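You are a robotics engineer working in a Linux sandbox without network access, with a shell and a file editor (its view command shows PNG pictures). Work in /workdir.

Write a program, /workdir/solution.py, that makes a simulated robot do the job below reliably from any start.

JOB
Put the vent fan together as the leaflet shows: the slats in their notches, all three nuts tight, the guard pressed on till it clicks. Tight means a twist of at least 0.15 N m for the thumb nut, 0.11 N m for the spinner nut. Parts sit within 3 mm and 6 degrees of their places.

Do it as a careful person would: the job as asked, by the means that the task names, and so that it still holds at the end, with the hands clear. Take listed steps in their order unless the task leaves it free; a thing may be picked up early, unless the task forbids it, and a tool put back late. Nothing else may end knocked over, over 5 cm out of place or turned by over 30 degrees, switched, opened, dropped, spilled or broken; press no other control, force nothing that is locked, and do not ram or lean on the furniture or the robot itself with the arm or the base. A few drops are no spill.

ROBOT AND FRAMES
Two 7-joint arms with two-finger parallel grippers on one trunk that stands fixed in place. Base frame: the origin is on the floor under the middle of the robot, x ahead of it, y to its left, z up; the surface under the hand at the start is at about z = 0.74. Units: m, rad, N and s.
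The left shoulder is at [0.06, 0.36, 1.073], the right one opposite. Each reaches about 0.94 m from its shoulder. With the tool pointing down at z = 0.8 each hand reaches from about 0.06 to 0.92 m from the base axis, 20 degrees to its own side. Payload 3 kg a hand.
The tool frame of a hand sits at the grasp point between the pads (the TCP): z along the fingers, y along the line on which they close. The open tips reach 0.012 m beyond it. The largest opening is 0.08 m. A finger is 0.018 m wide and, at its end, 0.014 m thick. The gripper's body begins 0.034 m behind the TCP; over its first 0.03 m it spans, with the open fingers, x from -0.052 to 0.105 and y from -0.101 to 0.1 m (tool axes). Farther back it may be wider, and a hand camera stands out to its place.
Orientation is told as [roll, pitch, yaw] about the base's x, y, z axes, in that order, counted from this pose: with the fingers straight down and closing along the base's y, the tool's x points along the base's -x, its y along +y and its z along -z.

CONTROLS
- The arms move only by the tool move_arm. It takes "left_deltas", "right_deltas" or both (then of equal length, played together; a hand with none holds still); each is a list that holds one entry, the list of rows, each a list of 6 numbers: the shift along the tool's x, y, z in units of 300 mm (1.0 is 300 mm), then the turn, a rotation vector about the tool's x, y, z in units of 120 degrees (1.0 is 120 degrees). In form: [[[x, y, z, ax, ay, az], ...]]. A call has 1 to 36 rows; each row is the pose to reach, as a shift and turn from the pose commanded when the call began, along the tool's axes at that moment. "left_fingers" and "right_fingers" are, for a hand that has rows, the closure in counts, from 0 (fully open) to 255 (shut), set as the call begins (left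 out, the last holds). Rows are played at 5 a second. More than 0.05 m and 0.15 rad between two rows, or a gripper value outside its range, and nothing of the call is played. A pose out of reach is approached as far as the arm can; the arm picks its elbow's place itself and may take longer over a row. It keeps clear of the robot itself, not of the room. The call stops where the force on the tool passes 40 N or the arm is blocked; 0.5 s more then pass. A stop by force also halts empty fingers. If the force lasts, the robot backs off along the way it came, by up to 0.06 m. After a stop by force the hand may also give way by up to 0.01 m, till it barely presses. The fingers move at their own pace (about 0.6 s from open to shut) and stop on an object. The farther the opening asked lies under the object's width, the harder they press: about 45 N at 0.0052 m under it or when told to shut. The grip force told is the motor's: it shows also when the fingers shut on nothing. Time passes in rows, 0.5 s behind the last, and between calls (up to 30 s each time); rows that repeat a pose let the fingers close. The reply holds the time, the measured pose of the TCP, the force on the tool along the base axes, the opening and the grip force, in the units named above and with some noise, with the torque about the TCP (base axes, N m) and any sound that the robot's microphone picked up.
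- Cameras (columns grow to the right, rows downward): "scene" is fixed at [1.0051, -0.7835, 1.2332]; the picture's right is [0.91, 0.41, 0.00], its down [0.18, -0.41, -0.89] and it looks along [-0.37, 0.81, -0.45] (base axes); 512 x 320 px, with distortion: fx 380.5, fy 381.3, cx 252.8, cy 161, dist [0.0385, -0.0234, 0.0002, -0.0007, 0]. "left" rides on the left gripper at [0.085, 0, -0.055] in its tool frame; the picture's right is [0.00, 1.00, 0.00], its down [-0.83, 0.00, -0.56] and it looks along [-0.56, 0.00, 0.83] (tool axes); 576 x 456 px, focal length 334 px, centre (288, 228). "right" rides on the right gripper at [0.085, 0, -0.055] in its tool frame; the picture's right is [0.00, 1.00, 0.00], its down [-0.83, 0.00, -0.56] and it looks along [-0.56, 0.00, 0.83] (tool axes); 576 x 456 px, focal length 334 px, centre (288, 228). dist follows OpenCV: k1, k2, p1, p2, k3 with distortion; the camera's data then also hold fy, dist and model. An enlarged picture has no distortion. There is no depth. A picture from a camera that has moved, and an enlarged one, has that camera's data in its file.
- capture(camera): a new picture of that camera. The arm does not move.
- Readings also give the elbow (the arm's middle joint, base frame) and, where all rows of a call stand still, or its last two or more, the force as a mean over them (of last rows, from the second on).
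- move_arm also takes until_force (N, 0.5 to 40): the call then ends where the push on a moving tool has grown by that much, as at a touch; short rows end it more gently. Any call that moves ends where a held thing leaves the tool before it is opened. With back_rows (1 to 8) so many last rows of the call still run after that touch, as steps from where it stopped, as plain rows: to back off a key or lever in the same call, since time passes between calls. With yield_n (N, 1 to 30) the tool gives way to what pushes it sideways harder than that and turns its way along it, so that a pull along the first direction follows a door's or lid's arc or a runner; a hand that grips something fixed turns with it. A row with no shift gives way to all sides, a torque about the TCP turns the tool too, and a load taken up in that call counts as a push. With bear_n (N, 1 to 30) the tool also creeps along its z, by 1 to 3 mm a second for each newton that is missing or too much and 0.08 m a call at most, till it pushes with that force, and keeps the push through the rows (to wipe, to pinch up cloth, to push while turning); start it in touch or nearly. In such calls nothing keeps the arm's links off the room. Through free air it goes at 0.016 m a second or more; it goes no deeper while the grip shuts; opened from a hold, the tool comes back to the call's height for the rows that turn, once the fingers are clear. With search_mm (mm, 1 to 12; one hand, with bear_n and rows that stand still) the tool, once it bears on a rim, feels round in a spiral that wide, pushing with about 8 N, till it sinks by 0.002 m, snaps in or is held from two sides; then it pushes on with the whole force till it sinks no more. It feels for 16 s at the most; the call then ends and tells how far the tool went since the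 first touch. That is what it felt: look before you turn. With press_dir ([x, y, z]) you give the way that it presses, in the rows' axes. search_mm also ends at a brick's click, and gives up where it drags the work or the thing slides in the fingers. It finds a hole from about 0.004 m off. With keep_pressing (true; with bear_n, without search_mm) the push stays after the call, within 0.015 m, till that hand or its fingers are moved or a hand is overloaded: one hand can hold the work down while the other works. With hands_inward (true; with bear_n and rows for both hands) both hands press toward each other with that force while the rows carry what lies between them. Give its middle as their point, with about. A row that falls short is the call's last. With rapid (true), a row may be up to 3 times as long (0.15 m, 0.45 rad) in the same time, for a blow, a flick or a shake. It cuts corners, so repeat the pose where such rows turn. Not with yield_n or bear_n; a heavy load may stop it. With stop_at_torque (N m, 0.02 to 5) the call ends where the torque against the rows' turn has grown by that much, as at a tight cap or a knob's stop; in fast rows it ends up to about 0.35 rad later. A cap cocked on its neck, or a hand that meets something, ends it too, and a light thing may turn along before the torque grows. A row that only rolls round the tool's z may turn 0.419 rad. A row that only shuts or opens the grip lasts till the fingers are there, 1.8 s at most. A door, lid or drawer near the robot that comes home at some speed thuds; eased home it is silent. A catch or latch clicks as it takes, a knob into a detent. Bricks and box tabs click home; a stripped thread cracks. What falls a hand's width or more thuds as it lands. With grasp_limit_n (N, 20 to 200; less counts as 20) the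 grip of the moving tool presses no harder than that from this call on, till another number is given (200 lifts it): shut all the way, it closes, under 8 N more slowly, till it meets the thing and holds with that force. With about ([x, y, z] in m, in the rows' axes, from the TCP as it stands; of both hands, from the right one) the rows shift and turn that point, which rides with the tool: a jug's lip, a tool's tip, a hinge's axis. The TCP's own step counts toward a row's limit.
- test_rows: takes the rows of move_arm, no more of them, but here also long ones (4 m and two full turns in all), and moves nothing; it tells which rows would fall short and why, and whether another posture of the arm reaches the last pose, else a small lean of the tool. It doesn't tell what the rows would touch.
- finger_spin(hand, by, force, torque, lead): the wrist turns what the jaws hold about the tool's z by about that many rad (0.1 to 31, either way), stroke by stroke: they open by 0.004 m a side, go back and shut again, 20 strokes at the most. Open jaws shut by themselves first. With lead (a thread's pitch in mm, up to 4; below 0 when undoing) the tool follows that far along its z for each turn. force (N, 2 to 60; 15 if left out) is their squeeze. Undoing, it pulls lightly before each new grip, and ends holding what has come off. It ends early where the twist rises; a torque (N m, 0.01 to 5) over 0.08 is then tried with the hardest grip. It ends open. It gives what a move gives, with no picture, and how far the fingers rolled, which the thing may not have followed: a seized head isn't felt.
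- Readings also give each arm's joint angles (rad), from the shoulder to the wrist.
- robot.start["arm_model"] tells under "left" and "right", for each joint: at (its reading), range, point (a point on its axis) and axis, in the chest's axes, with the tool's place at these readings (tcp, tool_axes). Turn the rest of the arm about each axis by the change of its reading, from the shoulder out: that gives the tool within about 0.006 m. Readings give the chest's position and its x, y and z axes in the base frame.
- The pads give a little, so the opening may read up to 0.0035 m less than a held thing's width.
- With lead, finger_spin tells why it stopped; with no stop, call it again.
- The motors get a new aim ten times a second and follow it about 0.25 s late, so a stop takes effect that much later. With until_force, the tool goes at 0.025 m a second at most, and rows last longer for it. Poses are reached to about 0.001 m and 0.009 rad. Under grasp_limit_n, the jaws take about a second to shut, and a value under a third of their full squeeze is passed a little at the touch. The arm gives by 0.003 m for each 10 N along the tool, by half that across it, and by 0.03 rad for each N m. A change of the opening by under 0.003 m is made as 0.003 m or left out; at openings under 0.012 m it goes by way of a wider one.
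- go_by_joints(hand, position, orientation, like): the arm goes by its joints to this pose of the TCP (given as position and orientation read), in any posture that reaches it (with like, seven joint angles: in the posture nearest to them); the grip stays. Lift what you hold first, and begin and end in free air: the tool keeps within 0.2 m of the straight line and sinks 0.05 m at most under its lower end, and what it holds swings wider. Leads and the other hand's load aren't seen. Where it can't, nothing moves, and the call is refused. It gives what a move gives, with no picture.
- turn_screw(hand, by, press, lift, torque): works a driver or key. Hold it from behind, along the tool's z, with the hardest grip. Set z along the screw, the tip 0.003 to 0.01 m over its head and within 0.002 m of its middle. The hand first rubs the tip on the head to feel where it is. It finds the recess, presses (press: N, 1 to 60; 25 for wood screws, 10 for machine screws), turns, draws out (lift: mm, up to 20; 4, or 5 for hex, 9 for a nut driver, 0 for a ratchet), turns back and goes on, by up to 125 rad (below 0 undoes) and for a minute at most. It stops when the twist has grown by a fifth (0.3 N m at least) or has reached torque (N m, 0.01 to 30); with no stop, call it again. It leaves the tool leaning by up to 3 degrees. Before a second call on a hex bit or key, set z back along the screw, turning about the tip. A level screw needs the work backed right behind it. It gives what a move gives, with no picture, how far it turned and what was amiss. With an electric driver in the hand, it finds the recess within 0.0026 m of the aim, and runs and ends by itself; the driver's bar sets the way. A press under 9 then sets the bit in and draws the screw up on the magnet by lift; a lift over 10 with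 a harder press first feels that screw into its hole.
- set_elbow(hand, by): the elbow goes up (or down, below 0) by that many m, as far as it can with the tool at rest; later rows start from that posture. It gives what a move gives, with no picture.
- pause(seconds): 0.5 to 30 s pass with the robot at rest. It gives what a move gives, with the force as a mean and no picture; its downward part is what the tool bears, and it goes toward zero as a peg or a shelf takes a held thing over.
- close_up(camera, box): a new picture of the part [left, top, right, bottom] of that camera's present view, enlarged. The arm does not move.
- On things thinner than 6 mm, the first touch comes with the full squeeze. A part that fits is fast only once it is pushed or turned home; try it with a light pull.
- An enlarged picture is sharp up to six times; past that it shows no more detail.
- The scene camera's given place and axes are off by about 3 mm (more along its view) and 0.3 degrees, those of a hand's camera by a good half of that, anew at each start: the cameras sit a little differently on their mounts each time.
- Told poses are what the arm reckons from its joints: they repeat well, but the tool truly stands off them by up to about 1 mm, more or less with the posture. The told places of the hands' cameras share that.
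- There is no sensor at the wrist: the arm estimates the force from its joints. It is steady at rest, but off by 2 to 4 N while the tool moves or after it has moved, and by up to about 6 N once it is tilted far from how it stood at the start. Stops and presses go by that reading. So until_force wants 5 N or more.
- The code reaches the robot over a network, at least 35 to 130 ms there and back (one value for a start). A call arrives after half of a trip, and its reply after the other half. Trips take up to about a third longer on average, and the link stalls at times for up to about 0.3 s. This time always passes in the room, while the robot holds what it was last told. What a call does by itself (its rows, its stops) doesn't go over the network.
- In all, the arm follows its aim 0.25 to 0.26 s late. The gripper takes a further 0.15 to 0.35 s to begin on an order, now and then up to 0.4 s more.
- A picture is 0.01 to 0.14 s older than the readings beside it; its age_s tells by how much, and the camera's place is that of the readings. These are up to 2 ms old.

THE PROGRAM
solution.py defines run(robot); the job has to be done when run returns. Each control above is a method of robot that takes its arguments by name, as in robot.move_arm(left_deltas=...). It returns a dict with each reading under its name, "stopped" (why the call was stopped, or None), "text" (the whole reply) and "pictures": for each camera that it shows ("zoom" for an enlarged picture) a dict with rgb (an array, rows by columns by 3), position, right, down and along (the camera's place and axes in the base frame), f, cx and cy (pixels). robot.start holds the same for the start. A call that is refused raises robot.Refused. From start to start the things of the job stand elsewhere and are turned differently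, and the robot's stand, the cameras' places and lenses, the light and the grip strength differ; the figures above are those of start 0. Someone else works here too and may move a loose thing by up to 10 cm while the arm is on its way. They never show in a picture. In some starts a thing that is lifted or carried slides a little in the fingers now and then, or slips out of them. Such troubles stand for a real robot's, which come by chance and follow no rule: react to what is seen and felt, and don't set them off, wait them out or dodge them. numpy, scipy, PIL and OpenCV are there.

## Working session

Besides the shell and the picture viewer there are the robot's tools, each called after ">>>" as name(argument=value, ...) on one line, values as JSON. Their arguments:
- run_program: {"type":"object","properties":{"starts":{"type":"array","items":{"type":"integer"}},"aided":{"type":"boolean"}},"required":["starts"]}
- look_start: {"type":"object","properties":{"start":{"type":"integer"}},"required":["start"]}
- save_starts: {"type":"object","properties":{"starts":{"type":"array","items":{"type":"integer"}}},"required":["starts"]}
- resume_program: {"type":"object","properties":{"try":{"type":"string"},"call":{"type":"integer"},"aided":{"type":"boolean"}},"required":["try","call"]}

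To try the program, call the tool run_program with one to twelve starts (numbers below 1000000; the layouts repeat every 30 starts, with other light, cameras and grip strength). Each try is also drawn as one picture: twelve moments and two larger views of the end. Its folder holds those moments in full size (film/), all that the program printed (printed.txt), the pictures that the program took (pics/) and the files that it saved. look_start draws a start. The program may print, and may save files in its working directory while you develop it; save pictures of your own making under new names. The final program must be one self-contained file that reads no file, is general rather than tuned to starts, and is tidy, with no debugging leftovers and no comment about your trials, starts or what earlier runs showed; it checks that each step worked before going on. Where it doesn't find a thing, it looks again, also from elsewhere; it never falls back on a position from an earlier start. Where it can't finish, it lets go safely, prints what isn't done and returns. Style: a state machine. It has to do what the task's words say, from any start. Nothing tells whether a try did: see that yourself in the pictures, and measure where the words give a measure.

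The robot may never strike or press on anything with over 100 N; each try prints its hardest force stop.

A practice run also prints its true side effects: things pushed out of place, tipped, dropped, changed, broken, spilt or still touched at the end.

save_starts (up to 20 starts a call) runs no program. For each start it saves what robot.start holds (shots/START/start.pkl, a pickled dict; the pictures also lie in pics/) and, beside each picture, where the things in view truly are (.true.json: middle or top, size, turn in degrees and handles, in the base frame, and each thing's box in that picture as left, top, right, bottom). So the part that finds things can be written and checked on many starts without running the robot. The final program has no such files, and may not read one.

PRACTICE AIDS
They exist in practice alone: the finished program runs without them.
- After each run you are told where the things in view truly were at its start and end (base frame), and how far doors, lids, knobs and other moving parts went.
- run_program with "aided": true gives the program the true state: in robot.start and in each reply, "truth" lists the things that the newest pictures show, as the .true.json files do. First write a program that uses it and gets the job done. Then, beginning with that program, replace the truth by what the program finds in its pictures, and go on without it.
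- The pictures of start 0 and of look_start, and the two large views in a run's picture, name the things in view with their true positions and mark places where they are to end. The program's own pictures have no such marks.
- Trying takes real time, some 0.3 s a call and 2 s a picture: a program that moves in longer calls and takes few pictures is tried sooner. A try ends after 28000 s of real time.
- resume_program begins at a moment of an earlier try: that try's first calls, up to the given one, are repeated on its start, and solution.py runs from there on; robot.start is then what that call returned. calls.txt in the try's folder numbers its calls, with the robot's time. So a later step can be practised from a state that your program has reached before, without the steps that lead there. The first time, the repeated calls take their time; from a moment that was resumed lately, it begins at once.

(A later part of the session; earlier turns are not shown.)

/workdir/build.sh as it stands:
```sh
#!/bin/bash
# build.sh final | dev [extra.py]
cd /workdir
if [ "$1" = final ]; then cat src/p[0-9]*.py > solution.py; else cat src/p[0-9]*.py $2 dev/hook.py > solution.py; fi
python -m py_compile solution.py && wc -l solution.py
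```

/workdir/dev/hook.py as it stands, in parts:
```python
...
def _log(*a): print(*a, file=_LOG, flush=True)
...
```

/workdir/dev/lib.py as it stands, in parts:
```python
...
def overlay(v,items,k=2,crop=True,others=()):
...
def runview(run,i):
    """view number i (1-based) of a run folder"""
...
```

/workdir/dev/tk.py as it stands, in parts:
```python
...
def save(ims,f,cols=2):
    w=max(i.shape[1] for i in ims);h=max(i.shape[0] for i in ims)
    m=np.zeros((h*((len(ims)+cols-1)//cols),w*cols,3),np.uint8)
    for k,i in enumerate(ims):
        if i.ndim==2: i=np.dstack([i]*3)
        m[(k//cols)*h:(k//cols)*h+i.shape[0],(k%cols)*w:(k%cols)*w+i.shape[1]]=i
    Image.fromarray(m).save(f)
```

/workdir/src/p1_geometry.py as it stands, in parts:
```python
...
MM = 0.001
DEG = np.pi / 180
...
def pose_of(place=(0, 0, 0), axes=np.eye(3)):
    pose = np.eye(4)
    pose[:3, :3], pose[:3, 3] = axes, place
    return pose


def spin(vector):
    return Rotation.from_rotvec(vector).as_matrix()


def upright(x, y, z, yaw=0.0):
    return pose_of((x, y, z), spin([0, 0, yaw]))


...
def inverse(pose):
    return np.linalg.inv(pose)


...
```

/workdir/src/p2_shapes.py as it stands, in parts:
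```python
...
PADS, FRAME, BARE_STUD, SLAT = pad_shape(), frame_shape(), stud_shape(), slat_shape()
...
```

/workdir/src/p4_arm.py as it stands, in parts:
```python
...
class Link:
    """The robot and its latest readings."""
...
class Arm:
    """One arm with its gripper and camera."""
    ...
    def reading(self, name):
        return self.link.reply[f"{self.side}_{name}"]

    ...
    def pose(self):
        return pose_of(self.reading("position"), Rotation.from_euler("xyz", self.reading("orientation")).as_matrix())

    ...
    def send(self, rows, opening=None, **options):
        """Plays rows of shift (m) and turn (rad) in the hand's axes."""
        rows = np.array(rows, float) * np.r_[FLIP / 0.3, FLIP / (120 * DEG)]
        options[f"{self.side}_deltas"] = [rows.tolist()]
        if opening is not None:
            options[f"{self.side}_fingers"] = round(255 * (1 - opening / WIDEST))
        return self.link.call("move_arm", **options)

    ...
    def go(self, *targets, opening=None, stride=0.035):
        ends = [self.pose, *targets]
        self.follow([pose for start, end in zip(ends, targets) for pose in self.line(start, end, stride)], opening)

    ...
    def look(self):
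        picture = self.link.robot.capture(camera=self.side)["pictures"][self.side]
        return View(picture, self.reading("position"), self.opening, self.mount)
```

>>> run_program(starts=[0,1,3,4], aided=true)

```text
start 0: the program ran to its end; ended at 1249 s after 934 calls; force stops 0; side effects: none; picture: runs/021_start0/film.png
truly, at the start (base frame, m): louvre frame middle [0.644, -0.014, 0.755], turned 90.0 degrees; louvre slat middle [0.711, 0.174, 0.749], turned -178.0 degrees; louvre slat middle [0.71, 0.229, 0.749], turned -178.0 degrees; louvre slat middle [0.708, 0.284, 0.749], turned -178.0 degrees; louvre slat middle [0.707, 0.339, 0.749], turned -178.0 degrees; motor housing middle [0.592, -0.295, 0.78], turned 90.0 degrees; fan wheel middle [0.559, 0.321, 0.755], turned 92.0 degrees; thumb nut middle [0.725, -0.37, 0.752], turned 90.0 degrees; thumb nut middle [0.725, -0.3, 0.752], turned 90.0 degrees; spinner nut middle [0.725, -0.225, 0.753], turned 90.0 degrees; finger guard middle [0.563, 0.193, 0.765], turned 92.0 degrees; fan leaflet middle [0.372, -0.037, 0.873], turned 89.0 degrees; fan housing tray middle [0.64, -0.295, 0.747], turned 90.0 degrees; slat tray middle [0.641, 0.255, 0.747], turned 92.0 degrees
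truly, at the end (base frame, m): louvre frame middle [0.609, -0.029, 0.755], turned -154.0 degrees; louvre slat middle [0.59, 0.008, 0.751], turned -153.0 degrees; louvre slat middle [0.602, -0.018, 0.751], turned -154.0 degrees; louvre slat middle [0.615, -0.043, 0.751], turned -154.0 degrees; louvre slat middle [0.628, -0.068, 0.751], turned -154.0 degrees; motor housing middle [0.61, -0.03, 0.792], turned -153.0 degrees; fan wheel middle [0.61, -0.03, 0.807], turned 47.0 degrees; thumb nut middle [0.579, -0.118, 0.768], turned 60.0 degrees; thumb nut middle [0.639, 0.059, 0.768], turned -120.0 degrees; spinner nut middle [0.61, -0.03, 0.827], turned 171.0 degrees; finger guard middle [0.61, -0.03, 0.835], turned 92.0 degrees; fan leaflet middle [0.372, -0.037, 0.873], turned 89.0 degrees; fan housing tray middle [0.64, -0.295, 0.747], turned 90.0 degrees
slats: the slat didn't go into its notches
slats: the slat didn't go into its notches
slats: the slat didn't go into its notches
slats: the slat didn't go into its notches
place_nut: the thumb nut has moved
place_nut: the work isn't where it was
wheel: the fan wheel has slid in the fingers
wheel: the fan wheel has slid in the fingers
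guard: the frame is not in sight
guard: the frame is not in sight
guard: the frame is not in sight
guard: the frame is not in sight
guard: the frame is not in sight
Not done: guard and what follows.

start 1: the program ran to its end; ended at 1058 s after 789 calls; force stops 0; side effects: none; picture: runs/021_start1/film.png
truly, at the start (base frame, m): louvre frame middle [0.667, 0.037, 0.755], turned 96.0 degrees; louvre slat middle [0.758, 0.202, 0.749], turned 180.0 degrees; louvre slat middle [0.758, 0.257, 0.749], turned 180.0 degrees; louvre slat middle [0.758, 0.312, 0.749], turned 180.0 degrees; louvre slat middle [0.758, 0.367, 0.749], turned 180.0 degrees; motor housing middle [0.642, -0.245, 0.78], turned 90.0 degrees; fan wheel middle [0.61, 0.353, 0.755], turned 90.0 degrees; thumb nut middle [0.775, -0.32, 0.752], turned 90.0 degrees; thumb nut middle [0.775, -0.25, 0.752], turned 90.0 degrees; spinner nut middle [0.775, -0.175, 0.753], turned 90.0 degrees; finger guard middle [0.61, 0.225, 0.765], turned 90.0 degrees; fan leaflet middle [0.428, 0.026, 0.873], turned 90.0 degrees; fan housing tray middle [0.69, -0.245, 0.747], turned 90.0 degrees; slat tray middle [0.69, 0.285, 0.747], turned 90.0 degrees
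truly, at the end (base frame, m): louvre frame middle [0.665, 0.014, 0.755], turned -148.0 degrees; louvre slat middle [0.643, 0.049, 0.751], turned -149.0 degrees; louvre slat middle [0.657, 0.025, 0.751], turned -149.0 degrees; louvre slat middle [0.672, 0.001, 0.751], turned -148.0 degrees; louvre slat middle [0.687, -0.023, 0.751], turned -148.0 degrees; motor housing middle [0.666, 0.014, 0.792], turned -148.0 degrees; fan wheel middle [0.666, 0.014, 0.807], turned 78.0 degrees; thumb nut middle [0.643, -0.077, 0.768], turned 42.0 degrees; thumb nut middle [0.687, 0.105, 0.768], turned -117.0 degrees; spinner nut middle [0.666, 0.014, 0.827], turned 177.0 degrees; finger guard middle [0.666, 0.014, 0.835], turned 90.0 degrees; fan leaflet middle [0.428, 0.026, 0.873], turned 90.0 degrees; fan housing tray middle [0.69, -0.245, 0.747], turned 90.0 degrees
slats: the slat didn't go into its notches
slats: the slat has moved
guard: the frame is not in sight
guard: the frame is not in sight
guard: the frame is not in sight
guard: the frame is not in sight
guard: the frame is not in sight
Not done: guard and what follows.

start 3: the program ran to its end; ended at 1045 s after 761 calls; force stops 0; side effects: none; picture: runs/021_start3/film.png
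truly, at the start (base frame, m): louvre frame middle [0.536, -0.001, 0.755], turned -5.0 degrees; louvre slat middle [0.664, 0.211, 0.749], turned 178.0 degrees; louvre slat middle [0.666, 0.266, 0.749], turned 178.0 degrees; louvre slat middle [0.667, 0.321, 0.749], turned 178.0 degrees; louvre slat middle [0.669, 0.376, 0.749], turned 178.0 degrees; motor housing middle [0.533, -0.255, 0.78], turned 93.0 degrees; fan wheel middle [0.52, 0.365, 0.755], turned 88.0 degrees; thumb nut middle [0.669, -0.323, 0.752], turned 93.0 degrees; thumb nut middle [0.666, -0.253, 0.752], turned 93.0 degrees; spinner nut middle [0.662, -0.178, 0.753], turned 93.0 degrees; finger guard middle [0.517, 0.237, 0.765], turned 88.0 degrees; slat tray middle [0.598, 0.295, 0.747], turned 88.0 degrees; fan housing tray middle [0.581, -0.253, 0.747], turned 93.0 degrees; fan leaflet middle [0.315, 0.056, 0.873], turned 90.0 degrees
truly, at the end (base frame, m): louvre frame middle [0.547, 0.017, 0.755], turned -144.0 degrees; louvre slat middle [0.524, 0.051, 0.751], turned -144.0 degrees; louvre slat middle [0.54, 0.028, 0.751], turned -144.0 degrees; louvre slat middle [0.556, 0.006, 0.751], turned -144.0 degrees; louvre slat middle [0.573, -0.017, 0.751], turned -144.0 degrees; motor housing middle [0.548, 0.018, 0.792], turned -144.0 degrees; fan wheel middle [0.548, 0.018, 0.807], turned 82.0 degrees; thumb nut middle [0.533, -0.075, 0.768], turned 93.0 degrees; thumb nut middle [0.562, 0.109, 0.768], turned -96.0 degrees; spinner nut middle [0.548, 0.018, 0.827], turned 175.0 degrees; finger guard middle [0.548, 0.018, 0.835], turned 89.0 degrees; fan leaflet middle [0.315, 0.056, 0.873], turned 90.0 degrees; fan housing tray middle [0.581, -0.253, 0.747], turned 93.0 degrees
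slats: the left arm was stopped: stopped in row 5 (left hand): the held thing left the tool; the commanded pose is now the measured one
spinner: the right arm fell short
guard: the frame is not in sight
guard: the frame is not in sight
guard: the frame is not in sight
guard: the frame is not in sight
guard: the frame is not in sight
Not done: guard and what follows.

start 4: the program ran to its end; ended at 253 s after 180 calls; force stops 0; side effects: none; picture: runs/021_start4/film.png
truly, at the start (base frame, m): louvre frame middle [0.592, -0.058, 0.755], turned 102.0 degrees; louvre slat middle [0.662, 0.115, 0.749], turned 178.0 degrees; louvre slat middle [0.664, 0.17, 0.749], turned 178.0 degrees; louvre slat middle [0.666, 0.225, 0.749], turned 178.0 degrees; louvre slat middle [0.668, 0.28, 0.749], turned 178.0 degrees; motor housing middle [0.532, -0.378, 0.78], turned 92.0 degrees; fan wheel middle [0.519, 0.271, 0.755], turned 88.0 degrees; thumb nut middle [0.668, -0.447, 0.752], turned 92.0 degrees; thumb nut middle [0.665, -0.378, 0.752], turned 92.0 degrees; spinner nut middle [0.662, -0.303, 0.753], turned 92.0 degrees; finger guard middle [0.515, 0.143, 0.765], turned 88.0 degrees; fan housing tray middle [0.58, -0.376, 0.747], turned 92.0 degrees; fan leaflet middle [0.318, -0.09, 0.873], turned 91.0 degrees; slat tray middle [0.597, 0.2, 0.747], turned 88.0 degrees
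truly, at the end (base frame, m): louvre frame middle [0.549, -0.088, 0.755], turned 46.0 degrees; louvre slat middle [0.578, -0.117, 0.751], turned 46.0 degrees; louvre slat middle [0.666, 0.169, 0.749], turned 179.0 degrees; louvre slat middle [0.666, 0.225, 0.749], turned 178.0 degrees; louvre slat middle [0.668, 0.28, 0.749], turned 178.0 degrees; motor housing middle [0.532, -0.378, 0.78], turned 92.0 degrees; fan wheel middle [0.519, 0.271, 0.755], turned 88.0 degrees; thumb nut middle [0.668, -0.447, 0.752], turned 92.0 degrees; thumb nut middle [0.665, -0.378, 0.752], turned 92.0 degrees; spinner nut middle [0.662, -0.303, 0.753], turned 92.0 degrees; finger guard middle [0.515, 0.143, 0.765], turned 88.0 degrees; slat tray middle [0.597, 0.2, 0.747], turned 88.0 degrees; fan housing tray middle [0.58, -0.376, 0.747], turned 92.0 degrees; fan leaflet middle [0.318, -0.09, 0.873], turned 91.0 degrees
slats: the slat didn't go into its notches
slats: the slat didn't go into its notches
slats: the slat didn't go into its notches
slats: the slat didn't go into its notches
slats: the slat didn't go into its notches
Not done: slats and what follows.
```

View /workdir/runs/021_start1/film.png

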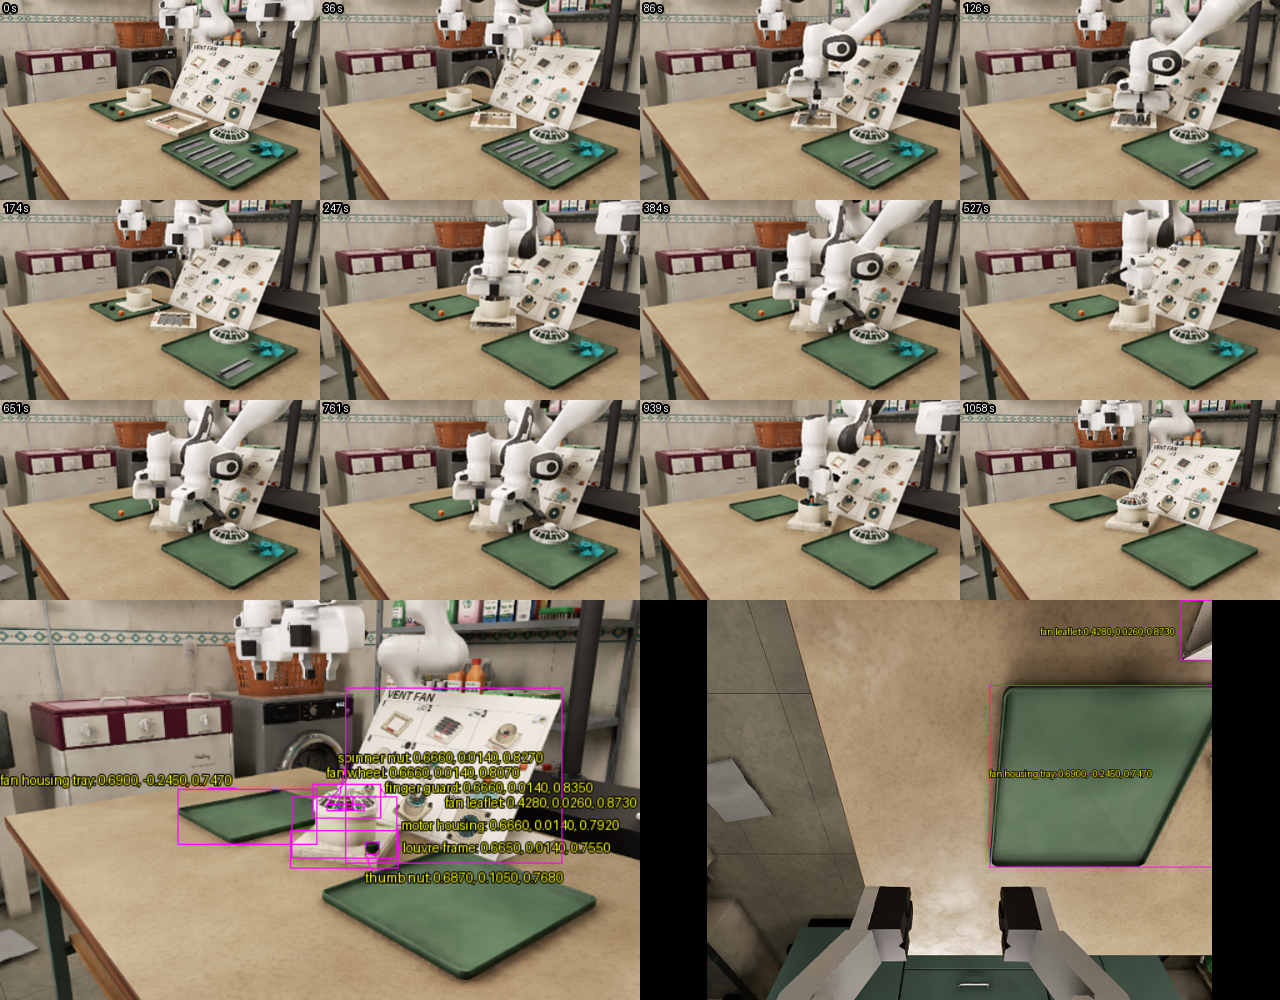

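```bash
cd /workdir && for s in 0 4 1; do echo "=== $s"; grep -v TRUTH runs/021_start$s/log.txt | grep -B6 ">>> slats: the slat didn" | grep -v "^--" | cut -c1-235 | head -16; done
```

```text
=== 0
   fit SLAT v=[18] 604.7 -30.0 763.3 0.1 -0.2 -134.3 q=0.85 moved=[0.2 0.  0. ]
   fit SLAT v=[18] 604.8 -29.9 763.5 0.2 0.1 -134.3 q=0.88 moved=[0.3 0.2 0.2]
   fit FRAME v=[18] 603.8 -26.6 740.3 0.0 0.0 -44.6 q=0.84 moved=[1.9 0.2 0.3]
#63 move_a L t=88.4 n=2  p=[606.8, -28.9, 777.2] o=[0.5, 0.0, -134.8] F=[-0.8, -0.1, -0.8] Tz=0.02 ey=0.29 op=6.7 g=44.9 
#64 move_a L t=89.4 n=2  p=[606.8, -28.8, 777.1] o=[0.0, 0.2, -134.3] F=[-0.6, 0.5, -0.9] Tz=0.03 ey=0.29 op=6.7 g=45.3 
#65 move_a L t=90.7 n=4 {'until_force': 7} p=[607.1, -29.8, 771.6] o=[0.4, 0.4, -134.3] F=[-1.2, 1.3, -1.2] Tz=-0.03 ey=0.29 op=6.7 g=45.0 ["stopped in row 4 (left hand): the force on the tool changed by as much as was asked; the comma
>>> slats: the slat didn't go into its notches
   fit SLAT v=[24] 606.3 -28.6 764.9 -0.5 0.9 -134.3 q=0.94 moved=[0.6 0.8 0.9]
   fit FRAME v=[24] 604.5 -27.2 740.4 0.0 0.0 -44.2 q=0.84 moved=[2.  0.4 0.3]
#88 move_a L t=125.0 n=2  p=[607.5, -30.4, 776.7] o=[0.3, 0.4, -134.5] F=[1.9, 1.2, 0.8] Tz=0.06 ey=0.28 op=6.7 g=45.1 
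#89 move_a L t=126.0 n=2  p=[607.4, -29.1, 777.1] o=[0.5, 0.0, -134.5] F=[-0.3, -0.8, -0.8] Tz=0.0 ey=0.28 op=6.7 g=44.8 
#90 move_a L t=126.9 n=2  p=[608.0, -29.8, 776.8] o=[0.6, 0.0, -134.5] F=[0.1, 0.7, -2.0] Tz=0.0 ey=0.28 op=6.7 g=45.1 
#91 move_a L t=128.2 n=4 {'until_force': 7} p=[607.6, -29.6, 771.9] o=[0.6, 0.2, -134.4] F=[-1.4, 0.4, -0.3] Tz=-0.02 ey=0.28 op=6.7 g=45.2 ["stopped in row 4 (left hand): the force on the tool changed by as much as was asked; the comm
>>> slats: the slat didn't go into its notches
   fit SLAT v=[36] 586.4 -10.9 764.1 0.1 0.1 -134.0 q=0.89 moved=[0.1 0.1 0. ]
   fit SLAT v=[36] 586.7 -10.4 764.8 -0.2 0.7 -134.0 q=0.95 moved=[0.3 0.5 0.6]
=== 4
#40 PIC 12 {'camera': 'left'}
   fit SLAT v=[12] 571.1 -108.1 765.1 0.1 0.0 -134.9 q=0.93 moved=[ 0.2 -0.1  0. ]
   fit SLAT v=[12] 571.3 -108.3 764.3 2.2 -0.9 -134.9 q=0.94 moved=[ 0.4 -0.3 -0.9]
   fit FRAME v=[12] 548.5 -85.8 739.8 -0.0 0.0 -44.7 q=0.65 moved=[ 0.4  0.1 -1.1]
#41 move_a L t=56.9 n=2  p=[571.3, -108.4, 776.8] o=[0.2, 0.1, -134.7] F=[-0.9, -1.6, 0.1] Tz=0.09 ey=0.24 op=6.9 g=33.5 
#42 move_a L t=58.2 n=4 {'until_force': 7} p=[571.5, -108.4, 771.9] o=[0.2, 0.6, -134.2] F=[-0.2, 0.6, 0.6] Tz=0.07 ey=0.24 op=6.9 g=32.9 ["stopped in row 4 (left hand): the force on the tool changed by as much as was asked; the comman
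>>> slats: the slat didn't go into its notches
   fit SLAT v=[24] 573.3 -107.5 765.9 -0.9 3.9 -134.0 q=0.90 moved=[1.5 1.6 1.9]
   fit FRAME v=[24] 549.2 -87.0 739.8 -0.0 0.0 -44.2 q=0.65 moved=[ 0.1  0.1 -0.8]
#92 move_a L t=127.0 n=2  p=[572.8, -110.2, 776.3] o=[0.2, 0.0, -134.2] F=[0.9, 0.8, 0.7] Tz=0.19 ey=0.23 op=6.9 g=33.1 
#93 move_a L t=128.0 n=2  p=[571.2, -109.1, 776.1] o=[0.2, 0.0, -134.2] F=[0.0, 0.6, 0.1] Tz=0.15 ey=0.23 op=6.9 g=32.8 
#94 move_a L t=129.0 n=2  p=[572.1, -109.8, 776.3] o=[0.2, 0.0, -134.2] F=[0.0, 0.5, -0.3] Tz=0.14 ey=0.23 op=6.9 g=33.2 
#95 move_a L t=130.3 n=4 {'until_force': 7} p=[572.7, -109.7, 772.6] o=[0.2, -0.3, -133.7] F=[0.9, 0.6, -0.9] Tz=0.1 ey=0.23 op=6.9 g=32.7 ["stopped in row 4 (left hand): the force on the tool changed by as much as was asked; the comma
>>> slats: the slat didn't go into its notches
   fit SLAT v=[30] 573.5 -108.0 766.7 -1.1 0.5 -134.3 q=0.89 moved=[1.  1.3 1.8]
   fit FRAME v=[30] 549.4 -86.7 740.2 -0.0 -0.0 -44.2 q=0.69 moved=[ 0.4  0.6 -0.6]
=== 1
   fit SLAT v=[30] 646.4 37.1 766.4 -1.3 0.7 -134.8 q=0.89 moved=[0.7 1.1 1.7]
   fit FRAME v=[30] 662.4 19.1 740.0 -0.0 -0.0 -45.0 q=0.79 moved=[-0.4  0.4 -0.7]
#113 move_a L t=155.2 n=2  p=[644.9, 36.2, 776.5] o=[0.0, -0.2, -134.7] F=[0.5, 0.6, 0.7] Tz=0.03 ey=0.32 op=6.7 g=38.0 
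#114 move_a L t=156.2 n=2  p=[644.4, 35.1, 776.8] o=[0.1, -0.7, -134.7] F=[1.0, 0.3, 0.8] Tz=-0.02 ey=0.32 op=6.7 g=38.1 
#115 move_a L t=157.3 n=2  p=[645.0, 36.1, 776.7] o=[0.0, -0.2, -134.7] F=[0.7, 1.6, 0.2] Tz=-0.05 ey=0.32 op=6.7 g=37.9 
#116 move_a L t=158.6 n=4 {'until_force': 7} p=[646.0, 35.4, 772.3] o=[0.0, -0.2, -134.7] F=[1.3, 2.2, 1.7] Tz=-0.07 ey=0.32 op=6.7 g=38.3 ["stopped in row 4 (left hand): the force on the tool changed by as much as was asked; the comma
>>> slats: the slat didn't go into its notches
```

```bash
cd /workdir && sed -n '60,66p' runs/021_start0/calls.txt | cut -c1-300; grep -n "commanded" runs/021_start0/log.txt | sed 's/.*\[\(.stopped.*\)/\1/' | sed 's/row [0-9]*//' | sort | uniq -c
```

```text
60 86.1 s move_arm
61 87.3 s move_arm
62 87.3 s capture
63 88.4 s move_arm
64 89.4 s move_arm
65 90.7 s move_arm
66 95.5 s move_arm
      8 "stopped in  (left hand): the force on the tool changed by as much as was asked; the commanded pose now lies on the row's line, as far along as the tool got"]
      2 "stopped in  (right hand): the force on the tool changed by as much as was asked; the commanded pose now lies on the row's line, as far along as the tool got"]
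```

```bash
cd /workdir && cat > dev/x2.py <<'E'

def run(robot):
    link=Link(robot); arm=Arm(link,'left')
    arm.go(upright(.62,.2,.95,-135*DEG),upright(.62,0.1,.83,-135*DEG))
    cmd=[arm.pose.copy()]
    def step(tag,rows,**k):
        rows=np.array(rows,float)*np.r_[[MM]*3,[DEG]*3]
        arm.send(rows,**k); cmd[0]=cmd[0]@pose_of(rows[-1][:3],spin(rows[-1][3:]))
        e=inverse(cmd[0])@arm.pose
        _log('E',tag,np.round(e[:3,3]*1e3,2),np.round(Rotation.from_matrix(e[:3,:3]).as_rotvec()/DEG,2), np.round(np.array(arm.reading('joint angles')),3) if 'left_joint angles' in link.reply else '')
    for i in range(3): step('zero',[[0]*6])
    for i in range(6): step('tiny',[[0.02*(-1)**i,0,0,0,0,0]])
    for i in range(8): step('x.3',[[0.3,0,0,0,0,0]])
    for i in range(8): step('x-.3',[[-0.3,0,0,0,0,0]])
    for i in range(6): step('z-1',[[0,0,-1,0,0,0]])
    for i in range(4):
        step('up',[[0,0,15,0,0,0]]*2)
        step('down',[[0,0,-15*k/4,0,0,0] for k in (1,2,3,4)],until_force=7)
    for i in range(3):
        step('up',[[0,0,15,0,0,0]]*2)
        step('down2',[[0,0,-15*k/4,0,0,0] for k in (1,2,3,4,4,4,4)],until_force=7)
    for i in range(3):
        step('up',[[0,0,15,0,0,0]]*2)
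        step('slow',[[0,0,-15*k/20,0,0,0] for k in range(1,21)],until_force=7)
E
./build.sh dev dev/x2.py
```

```text
1210 solution.py
```

>>> run_program(starts=[0])

```text
start 0: the program ran to its end; ended at 65 s after 53 calls; force stops 0; side effects: none; picture: runs/022_start0/film.png
truly, at the start (base frame, m): louvre frame middle [0.644, -0.014, 0.755], turned 90.0 degrees; louvre slat middle [0.711, 0.174, 0.749], turned -178.0 degrees; louvre slat middle [0.71, 0.229, 0.749], turned -178.0 degrees; louvre slat middle [0.708, 0.284, 0.749], turned -178.0 degrees; louvre slat middle [0.707, 0.339, 0.749], turned -178.0 degrees; motor housing middle [0.592, -0.295, 0.78], turned 90.0 degrees; fan wheel middle [0.559, 0.321, 0.755], turned 92.0 degrees; thumb nut middle [0.725, -0.37, 0.752], turned 90.0 degrees; thumb nut middle [0.725, -0.3, 0.752], turned 90.0 degrees; spinner nut middle [0.725, -0.225, 0.753], turned 90.0 degrees; finger guard middle [0.563, 0.193, 0.765], turned 92.0 degrees; fan leaflet middle [0.372, -0.037, 0.873], turned 89.0 degrees; fan housing tray middle [0.64, -0.295, 0.747], turned 90.0 degrees; slat tray middle [0.641, 0.255, 0.747], turned 92.0 degrees
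truly, at the end (base frame, m): louvre frame middle [0.644, -0.014, 0.755], turned 90.0 degrees; louvre slat middle [0.711, 0.174, 0.749], turned -178.0 degrees; louvre slat middle [0.71, 0.229, 0.749], turned -178.0 degrees; louvre slat middle [0.708, 0.284, 0.749], turned -178.0 degrees; louvre slat middle [0.707, 0.339, 0.749], turned -178.0 degrees; motor housing middle [0.592, -0.295, 0.78], turned 90.0 degrees; fan wheel middle [0.559, 0.321, 0.755], turned 92.0 degrees; thumb nut middle [0.725, -0.37, 0.752], turned 90.0 degrees; thumb nut middle [0.725, -0.3, 0.752], turned 90.0 degrees; spinner nut middle [0.725, -0.225, 0.753], turned 90.0 degrees; finger guard middle [0.563, 0.193, 0.765], turned 92.0 degrees; slat tray middle [0.641, 0.255, 0.747], turned 92.0 degrees; fan leaflet middle [0.372, -0.037, 0.873], turned 89.0 degrees; fan housing tray middle [0.64, -0.295, 0.747], turned 90.0 degrees
```

```bash
cd /workdir && grep "^E" runs/022_start0/log.txt | cut -c1-140
```

```text
E zero [-0.28 -0.14 -0.  ] [ 0.11 -0.   -0.  ] [ 0.211  0.567  0.227  1.955 -0.213  0.639 -1.782]
E zero [-0.28 -0.14 -0.  ] [ 0.11 -0.   -0.  ] [ 0.211  0.567  0.227  1.955 -0.213  0.639 -1.782]
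E zero [-0.28 -0.14 -0.  ] [ 0.11 -0.   -0.  ] [ 0.211  0.567  0.227  1.955 -0.213  0.639 -1.782]
E tiny [-0.3  -0.14 -0.  ] [ 0.11 -0.   -0.  ] [ 0.211  0.567  0.227  1.955 -0.213  0.639 -1.782]
E tiny [-0.28 -0.14 -0.  ] [ 0.11 -0.   -0.  ] [ 0.211  0.567  0.227  1.955 -0.213  0.639 -1.782]
E tiny [-0.3  -0.14 -0.  ] [ 0.11 -0.   -0.  ] [ 0.211  0.567  0.227  1.955 -0.213  0.639 -1.782]
E tiny [-0.28 -0.14 -0.  ] [ 0.11 -0.   -0.  ] [ 0.211  0.567  0.227  1.955 -0.213  0.639 -1.782]
E tiny [-0.3  -0.14 -0.  ] [ 0.11 -0.   -0.  ] [ 0.211  0.567  0.227  1.955 -0.213  0.639 -1.782]
E tiny [-0.28 -0.14 -0.  ] [ 0.11 -0.   -0.  ] [ 0.211  0.567  0.227  1.955 -0.213  0.639 -1.782]
E x.3 [-0.58 -0.14 -0.  ] [ 0.11 -0.   -0.  ] [ 0.211  0.567  0.227  1.955 -0.213  0.639 -1.782]
E x.3 [-0.88 -0.14 -0.  ] [ 0.11 -0.   -0.  ] [ 0.211  0.567  0.227  1.955 -0.213  0.639 -1.782]
E x.3 [-0.33 -0.71  0.  ] [ 0.11 -0.   -0.  ] [ 0.213  0.565  0.227  1.957 -0.213  0.637 -1.78 ]
E x.3 [-0.63 -0.71  0.1 ] [ 0.11 -0.   -0.  ] [ 0.213  0.565  0.227  1.957 -0.213  0.639 -1.78 ]
E x.3 [-0.51  0.14  0.  ] [ 0. -0. -0.] [ 0.215  0.569  0.227  1.953 -0.213  0.641 -1.778]
E x.3 [-0.03 -0.21  0.01] [-0.   -0.    0.11] [ 0.215  0.567  0.229  1.957 -0.213  0.639 -1.778]
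E x.3 [-0.19 -0.07  0.11] [ 0.11 -0.   -0.  ] [ 0.215  0.567  0.229  1.957 -0.213  0.639 -1.777]
E x.3 [-0.49 -0.07  0.11] [ 0.11 -0.   -0.  ] [ 0.215  0.567  0.229  1.957 -0.213  0.639 -1.777]
E x-.3 [-0.19 -0.07  0.11] [ 0.11 -0.   -0.  ] [ 0.215  0.567  0.229  1.957 -0.213  0.639 -1.777]
E x-.3 [ 0.11 -0.07  0.11] [ 0.11 -0.   -0.  ] [ 0.215  0.567  0.229  1.957 -0.213  0.639 -1.777]
E x-.3 [-0.65  0.14 -0.1 ] [ 0. -0. -0.] [ 0.213  0.569  0.229  1.953 -0.213  0.641 -1.778]
E x-.3 [-0.35  0.14 -0.1 ] [ 0.11 -0.   -0.  ] [ 0.213  0.569  0.229  1.953 -0.213  0.639 -1.778]
E x-.3 [-0.05  0.14 -0.1 ] [ 0.11 -0.   -0.  ] [ 0.213  0.569  0.229  1.953 -0.213  0.639 -1.778]
E x-.3 [ 0.25  0.14 -0.1 ] [ 0.11 -0.   -0.  ] [ 0.213  0.569  0.229  1.953 -0.213  0.639 -1.778]
E x-.3 [-0.94 -0.35 -0.1 ] [ 0.11 -0.   -0.  ] [ 0.211  0.567  0.227  1.955 -0.213  0.639 -1.782]
E x-.3 [-0.57 -0.28 -0.  ] [ 0.11 -0.   -0.  ] [ 0.211  0.567  0.227  1.955 -0.213  0.639 -1.782]
E z-1 [-0.14 -0.42 -0.  ] [ 0.11 -0.   -0.  ] [ 0.211  0.571  0.227  1.953 -0.215  0.637 -1.78 ]
E z-1 [-0.27 -0.28 -0.  ] [ 0.11 -0.   -0.  ] [ 0.211  0.572  0.227  1.953 -0.215  0.635 -1.78 ]
E z-1 [-0.62 -0.5  -0.  ] [ 0.11 -0.   -0.  ] [ 0.213  0.574  0.227  1.953 -0.215  0.634 -1.78 ]
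E z-1 [-0.48 -0.07  0.1 ] [ 0.11 -0.   -0.  ] [ 0.213  0.576  0.225  1.953 -0.216  0.632 -1.78 ]
E z-1 [-0.54 -0.43 -0.1 ] [ 0.11 -0.   -0.  ] [ 0.213  0.578  0.225  1.953 -0.216  0.63  -1.778]
E z-1 [-0.68 -0.43  0.1 ] [ 0.11 -0.   -0.  ] [ 0.213  0.581  0.225  1.951 -0.218  0.63  -1.778]
E up [-0.75 -0.28  0.4 ] [ 0.11 -0.   -0.  ] [ 0.206  0.55   0.234  1.957 -0.208  0.656 -1.785]
E down [-0.68 -0.28  0.2 ] [ 0.11 -0.   -0.  ] [ 0.211  0.581  0.227  1.951 -0.22   0.63  -1.778]
E up [-0.4   0.21  0.1 ] [ 0.11 -0.   -0.  ] [ 0.204  0.552  0.237  1.955 -0.211  0.656 -1.782]
E down [-0.25 -0.14  0.3 ] [ 0.11 -0.   -0.  ] [ 0.209  0.581  0.23   1.951 -0.222  0.63  -1.775]
E up [-0.47 -0.28 -0.2 ] [ 0.11 -0.   -0.  ] [ 0.201  0.552  0.239  1.957 -0.213  0.654 -1.782]
E down [-0.61 -0.07  0.5 ] [ 0.11 -0.   -0.  ] [ 0.206  0.581  0.232  1.951 -0.223  0.63  -1.775]
E up [-0.4  -0.21  0.2 ] [ 0.11 -0.   -0.  ] [ 0.199  0.55   0.243  1.957 -0.215  0.656 -1.78 ]
E down [-0.18  0.35 -0.  ] [ 0.11 -0.   -0.  ] [ 0.204  0.583  0.234  1.95  -0.227  0.632 -1.772]
E up [-0.26 -0.5  -0.  ] [ 0.11 -0.   -0.  ] [ 0.197  0.55   0.244  1.958 -0.216  0.656 -1.778]
E down2 [-0.04 -0.07  0.1 ] [ 0.11 -0.   -0.  ] [ 0.202  0.581  0.237  1.951 -0.229  0.632 -1.772]
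E up [-0.05 -0.42  0.3 ] [ 0.11 -0.   -0.  ] [ 0.194  0.55   0.246  1.957 -0.22   0.656 -1.777]
E down2 [-0.25 -0.85  0.5 ] [ 0.11 -0.   -0.  ] [ 0.199  0.581  0.239  1.953 -0.23   0.632 -1.77 ]
E up [-0.19 -0.28  0.6 ] [ 0.11 -0.   -0.  ] [ 0.192  0.552  0.25   1.957 -0.222  0.656 -1.775]
E down2 [-0.32 -0.21  0.3 ] [ 0.11 -0.   -0.  ] [ 0.197  0.583  0.241  1.951 -0.232  0.632 -1.768]
E up [-0.26 -0.35 -0.2 ] [ 0.11 -0.   -0.  ] [ 0.19   0.552  0.251  1.957 -0.223  0.656 -1.775]
E slow [-0.68  0.42  0.1 ] [ 0.11 -0.   -0.  ] [ 0.22   0.581  0.22   1.95  -0.213  0.63  -1.782]
E up [-1.1   0.07 -0.41] [0.11 0.   0.11] [ 0.211  0.552  0.229  1.955 -0.204  0.654 -1.787]
E slow [-0.25  0.28 -0.  ] [ 0.11 -0.   -0.  ] [ 0.216  0.581  0.222  1.95  -0.215  0.63  -1.78 ]
E up [-0.54  0.21 -0.2 ] [0.11 0.   0.11] [ 0.209  0.55   0.23   1.955 -0.206  0.654 -1.787]
E slow [-0.61 -0.07  0.5 ] [ 0.11 -0.   -0.  ] [ 0.215  0.581  0.223  1.95  -0.216  0.63  -1.78 ]
```

```bash
cd /workdir && python - <<'E'
s=open('dev/x2.py').read()
s=s[:s.index("    for i in range(3): step('zero'")]
s+='''    def cam():
        v=arm.look(); e=inverse(cmd[0])@v.hand; _log('E    cam',np.round(Rotation.from_matrix(e[:3,:3]).as_rotvec()/DEG,2),arm.reading('orientation'),arm.reading('position'))
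    cam()
    for i in range(9): step('rx',[[0,0,0,.13,0,0]]); cam()
    for i in range(9): step('rz',[[0,0,0,0,0,.13]]); cam()
    for i in range(5): step('rz',[[0,0,0,0,0,10.13]]*2); cam()
'''
open('dev/x2.py','w').write(s)
E
./build.sh dev dev/x2.py
```

```text
1202 solution.py
```

>>> run_program(starts=[0])

```text
start 0: the program ran to its end; ended at 28 s after 49 calls; force stops 0; side effects: none; picture: runs/023_start0/film.png
truly, at the start (base frame, m): louvre frame middle [0.644, -0.014, 0.755], turned 90.0 degrees; louvre slat middle [0.711, 0.174, 0.749], turned -178.0 degrees; louvre slat middle [0.71, 0.229, 0.749], turned -178.0 degrees; louvre slat middle [0.708, 0.284, 0.749], turned -178.0 degrees; louvre slat middle [0.707, 0.339, 0.749], turned -178.0 degrees; motor housing middle [0.592, -0.295, 0.78], turned 90.0 degrees; fan wheel middle [0.559, 0.321, 0.755], turned 92.0 degrees; thumb nut middle [0.725, -0.37, 0.752], turned 90.0 degrees; thumb nut middle [0.725, -0.3, 0.752], turned 90.0 degrees; spinner nut middle [0.725, -0.225, 0.753], turned 90.0 degrees; finger guard middle [0.563, 0.193, 0.765], turned 92.0 degrees; fan leaflet middle [0.372, -0.037, 0.873], turned 89.0 degrees; fan housing tray middle [0.64, -0.295, 0.747], turned 90.0 degrees; slat tray middle [0.641, 0.255, 0.747], turned 92.0 degrees
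truly, at the end (base frame, m): louvre frame middle [0.644, -0.014, 0.755], turned 90.0 degrees; louvre slat middle [0.711, 0.174, 0.749], turned -178.0 degrees; louvre slat middle [0.71, 0.229, 0.749], turned -178.0 degrees; louvre slat middle [0.708, 0.284, 0.749], turned -178.0 degrees; louvre slat middle [0.707, 0.339, 0.749], turned -178.0 degrees; motor housing middle [0.592, -0.295, 0.78], turned 90.0 degrees; fan wheel middle [0.559, 0.321, 0.755], turned 92.0 degrees; thumb nut middle [0.725, -0.37, 0.752], turned 90.0 degrees; thumb nut middle [0.725, -0.3, 0.752], turned 90.0 degrees; spinner nut middle [0.725, -0.225, 0.753], turned 90.0 degrees; finger guard middle [0.563, 0.193, 0.765], turned 92.0 degrees; slat tray middle [0.641, 0.255, 0.747], turned 92.0 degrees; fan leaflet middle [0.372, -0.037, 0.873], turned 89.0 degrees; fan housing tray middle [0.64, -0.295, 0.747], turned 90.0 degrees
```

```bash
cd /workdir && grep "^E" runs/023_start0/log.txt | cut -c1-100 | paste - - | sed 's/\[ 0\.[0-9]*  0\.5[^E]*//' | cut -c1-200
```

```text
E    cam [0.03 0.07 0.02] [0.0, 0.005, -2.358] [0.6204, 0.0996, 0.83]	E rx [-0.28 -0.14 -0.  ] [-0.02 -0.    0.  ] 
E    cam [-0.08  0.05  0.04] [0.002, 0.005, -2.358] [0.6205, 0.0999, 0.83]	E rx [-0.35 -0.21  0.1 ] [ 0.26 -0.17  0.  ] 
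E    cam [ 0.27 -0.13  0.02] [0.009, 0.002, -2.358] [0.6205, 0.1, 0.8301]	E rx [-0.35 -0.21  0.1 ] [ 0.13 -0.17  0.  ] 
E    cam [ 0.12 -0.13  0.02] [0.009, 0.002, -2.358] [0.6205, 0.1, 0.8301]	E rx [-0.35 -0.35  0.  ] [-0.   -0.17  0.12] 
E    cam [-0.02 -0.12  0.02] [0.009, 0.002, -2.356] [0.6204, 0.1001, 0.83]	E rx [-0.28 -0.28  0.  ] [-0.13 -0.17  0.  ] 
E    cam [-0.15 -0.12  0.02] [0.009, 0.002, -2.358] [0.6204, 0.1, 0.83]	E rx [-0.21 -0.5  -0.09] [ 0.25 -0.29  0.  ] 
E    cam [ 0.2  -0.31  0.03] [0.018, 0.0, -2.358] [0.6202, 0.1001, 0.8299]	E rx [-0.35 -0.35  0.1 ] [ 0.12 -0.28  0.12] 
E    cam [ 0.09 -0.3   0.04] [0.018, 0.0, -2.356] [0.6204, 0.1001, 0.8301]	E rx [-0.35 -0.35  0.  ] [-0.01 -0.28  0.12] 
E    cam [-0.05 -0.3   0.04] [0.018, 0.0, -2.356] [0.6204, 0.1001, 0.83]	E rx [-0.21 -0.77  0.21] [0.03 0.23 0.11] 
E    cam [-0.03  0.19  0.04] [0.021, 0.009, -2.356] [0.62, 0.1003, 0.8302]	E rz [-0.14 -0.7   0.21] [ 0.03  0.12 -0.02] 
E    cam [-0.03  0.18 -0.1 ] [0.021, 0.007, -2.356] [0.62, 0.1002, 0.8302]	E rz [-0.14 -0.7   0.11] [0.03 0.13 0.31] 
E    cam [-0.03  0.16  0.3 ] [0.021, 0.007, -2.348] [0.62, 0.1002, 0.8301]	E rz [-0.15 -0.7   0.11] [0.03 0.13 0.18] 
E    cam [-0.03  0.17  0.15] [0.021, 0.007, -2.348] [0.62, 0.1002, 0.8301]	E rz [-0.15 -0.7   0.11] [0.03 0.13 0.05] 
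E    cam [-0.03  0.16  0.02] [0.021, 0.007, -2.348] [0.62, 0.1002, 0.8301]	E rz [-0.15 -0.7   0.11] [ 0.03  0.13 -0.08] 
E    cam [-0.03  0.16 -0.11] [0.021, 0.007, -2.348] [0.62, 0.1002, 0.8301]	E rz [-0.08 -0.77  0.12] [0.03 0.14 0.31] 
E    cam [-0.03  0.19  0.24] [0.021, 0.007, -2.339] [0.6199, 0.1002, 0.8301]	E rz [-0.15 -0.7   0.11] [0.03 0.14 0.18] 
E    cam [-0.03  0.19  0.11] [0.021, 0.007, -2.339] [0.62, 0.1002, 0.8301]	E rz [-0.15 -0.7   0.11] [0.03 0.14 0.05] 
E    cam [-0.03  0.19 -0.02] [0.021, 0.007, -2.339] [0.62, 0.1002, 0.8301]	E rz [-0.16 -0.7   0.11] [ 0.03  0.14 -0.08] 
E    cam [-0.03  0.19 -0.15] [0.021, 0.007, -2.339] [0.62, 0.1002, 0.8301]	E rz [-0.11  0.16 -0.1 ] [-0.06 -0.22  0.22] 
E    cam [-0.01 -0.27  0.21] [0.02, -0.003, -2.157] [0.6206, 0.0996, 0.8299]	E rz [-0.45  0.02  0.  ] [ 0.01 -0.12  0.06] 
E    cam [ 0.02 -0.1   0.05] [0.021, -0.005, -1.983] [0.6206, 0.1, 0.83]	E rz [-0.44  0.1  -0.1 ] [ 0.06 -0.03  0.36] 
E    cam [0.05 0.04 0.27] [0.021, -0.007, -1.801] [0.6206, 0.1, 0.8299]	E rz [-0.11  0.09 -0.1 ] [ 0.31 -0.12  0.2 ] 
E    cam [ 0.34 -0.08  0.19] [0.024, -0.012, -1.627] [0.6205, 0.0997, 0.8299]	E rz [-0.09  0.11  0.1 ] [ 0.14 -0.17  0.22] 
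E    cam [ 0.16 -0.12  0.13] [0.019, -0.016, -1.45] [0.6205, 0.0997, 0.8301]	
```

```bash
cd /workdir && grep "^#" runs/022_start0/log.txt | sed 's/.*p=\[\([^]]*\)\].*/\1/' | sed -n '11,53p' | tr '\n' ';'
```

```text
620.5, 99.9, 830.0;620.5, 99.9, 830.0;620.5, 99.9, 830.0;619.5, 99.7, 830.0;619.5, 99.7, 830.1;619.8, 98.8, 830.0;619.0, 98.5, 830.0;619.0, 98.3, 830.1;619.0, 98.3, 830.1;619.0, 98.3, 830.1;619.0, 98.3, 830.1;619.9, 98.9, 829.9;619.9, 98.9, 829.9;619.9, 98.9, 829.9;619.9, 98.9, 829.9;620.6, 100.3, 829.9;620.6, 100.2, 830.0;620.2, 100.0, 829.0;620.4, 100.0, 828.0;620.5, 100.4, 827.0;620.7, 100.0, 826.1;620.5, 100.3, 824.9;620.6, 100.4, 824.1;620.7, 100.3, 839.4;620.7, 100.3, 824.2;620.8, 99.7, 839.1;620.5, 99.9, 824.3;620.5, 100.1, 838.8;620.8, 100.1, 824.5;620.5, 100.0, 839.2;620.8, 99.5, 824.0;620.2, 100.1, 839.0;620.4, 99.7, 824.1;620.1, 99.9, 839.3;620.0, 100.4, 824.5;620.3, 99.9, 839.6;620.5, 100.0, 824.3;620.3, 100.0, 838.8;621.2, 99.8, 824.1;621.2, 100.3, 838.6;620.8, 99.6, 824.0;620.9, 99.8, 838.8;620.8, 100.1, 824.5;
```

```bash
cd /workdir && cat > dev/s4.py <<'E'
exec(open('/workdir/dev/lib.py').read())
import re
def logpose(run,what,view,n=0):
    m=re.findall(rf'fit {what} v=\[{view}\] ([-\d. ]+) q',open(f'/workdir/runs/{run}/log.txt').read())[n]; p=[float(x) for x in m.split()]
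    return pose_of(np.array(p[:3])*MM,Rotation.from_euler('xyz',p[3:],degrees=True).as_matrix())
if __name__=='__main__':
  ims=[]
  for run,i in (('021_start0',18),('021_start4',12)):
    v=runview(run,i); F=logpose(run,'FRAME',i); S=logpose(run,'SLAT',i)
    ims.append(overlay(v,[(FRAME,F)],k=2,crop=False,others=[(SLAT,S)])[:, 150:1100])
  tk.save(ims,'/workdir/pics/a.png',2)
E
python dev/s4.py; grep "TRUTH louvre frame" runs/021_start0/log.txt | head -12 | tail -5; grep "fit FRAME" runs/021_start0/log.txt | head -14
```

```text
      TRUTH louvre frame [0.604, -0.03, 0.755] 46.0 0 [0.74, 0.77]
      TRUTH louvre frame [0.605, -0.029, 0.755] 46.0 0 [0.74, 0.77]
      TRUTH louvre frame [0.604, -0.029, 0.755] 46.0 0 [0.74, 0.77]
      TRUTH louvre frame [0.604, -0.031, 0.755] 46.0 0 [0.74, 0.77]
      TRUTH louvre frame [0.605, -0.03, 0.755] 45.0 0 [0.74, 0.77]
   fit FRAME v=[5] 644.3 -13.0 739.5 0.0 0.0 0.1 q=1.00 moved=[-0.8  0.8 -0.5]
   fit FRAME v=[5] 644.3 -13.0 739.5 -0.0 0.0 0.1 q=1.00 moved=[ 0. -0. -0.]
   fit FRAME v=[6] 644.8 -12.7 740.1 -0.0 -0.0 0.1 q=0.83 moved=[0.5 0.3 0.6]
   fit FRAME v=[7] 601.9 -26.9 740.2 0.0 0.0 -44.4 q=1.00 moved=[-1.3 -0.2  0.7]
   fit FRAME v=[7] 601.9 -26.9 740.3 0.0 0.0 -44.4 q=1.00 moved=[-0.  0.  0.]
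   fit FRAME v=[12] 602.9 -27.3 740.1 0.0 0.0 -44.4 q=0.98 moved=[ 1.  -0.4 -0.2]
   fit FRAME v=[13] 601.9 -26.8 739.9 0.0 0.0 -44.6 q=1.00 moved=[-1.   0.6 -0.1]
   fit FRAME v=[13] 601.9 -26.8 739.9 0.0 0.0 -44.6 q=1.00 moved=[ 0.  0. -0.]
   fit FRAME v=[18] 603.8 -26.6 740.3 0.0 0.0 -44.6 q=0.84 moved=[1.9 0.2 0.3]
   fit FRAME v=[19] 602.5 -27.6 740.2 0.0 0.0 -44.2 q=0.99 moved=[-1.3 -1.1 -0.1]
   fit FRAME v=[19] 602.5 -27.6 740.2 0.0 0.0 -44.2 q=0.99 moved=[ 0. -0. -0.]
   fit FRAME v=[24] 604.5 -27.2 740.4 0.0 0.0 -44.2 q=0.84 moved=[2.  0.4 0.3]
   fit FRAME v=[25] 602.9 -27.9 740.2 0.0 0.0 -44.1 q=1.00 moved=[-1.6 -0.8 -0.2]
   fit FRAME v=[25] 602.9 -27.9 740.2 0.0 0.0 -44.1 q=1.00 moved=[ 0. -0. -0.]
```

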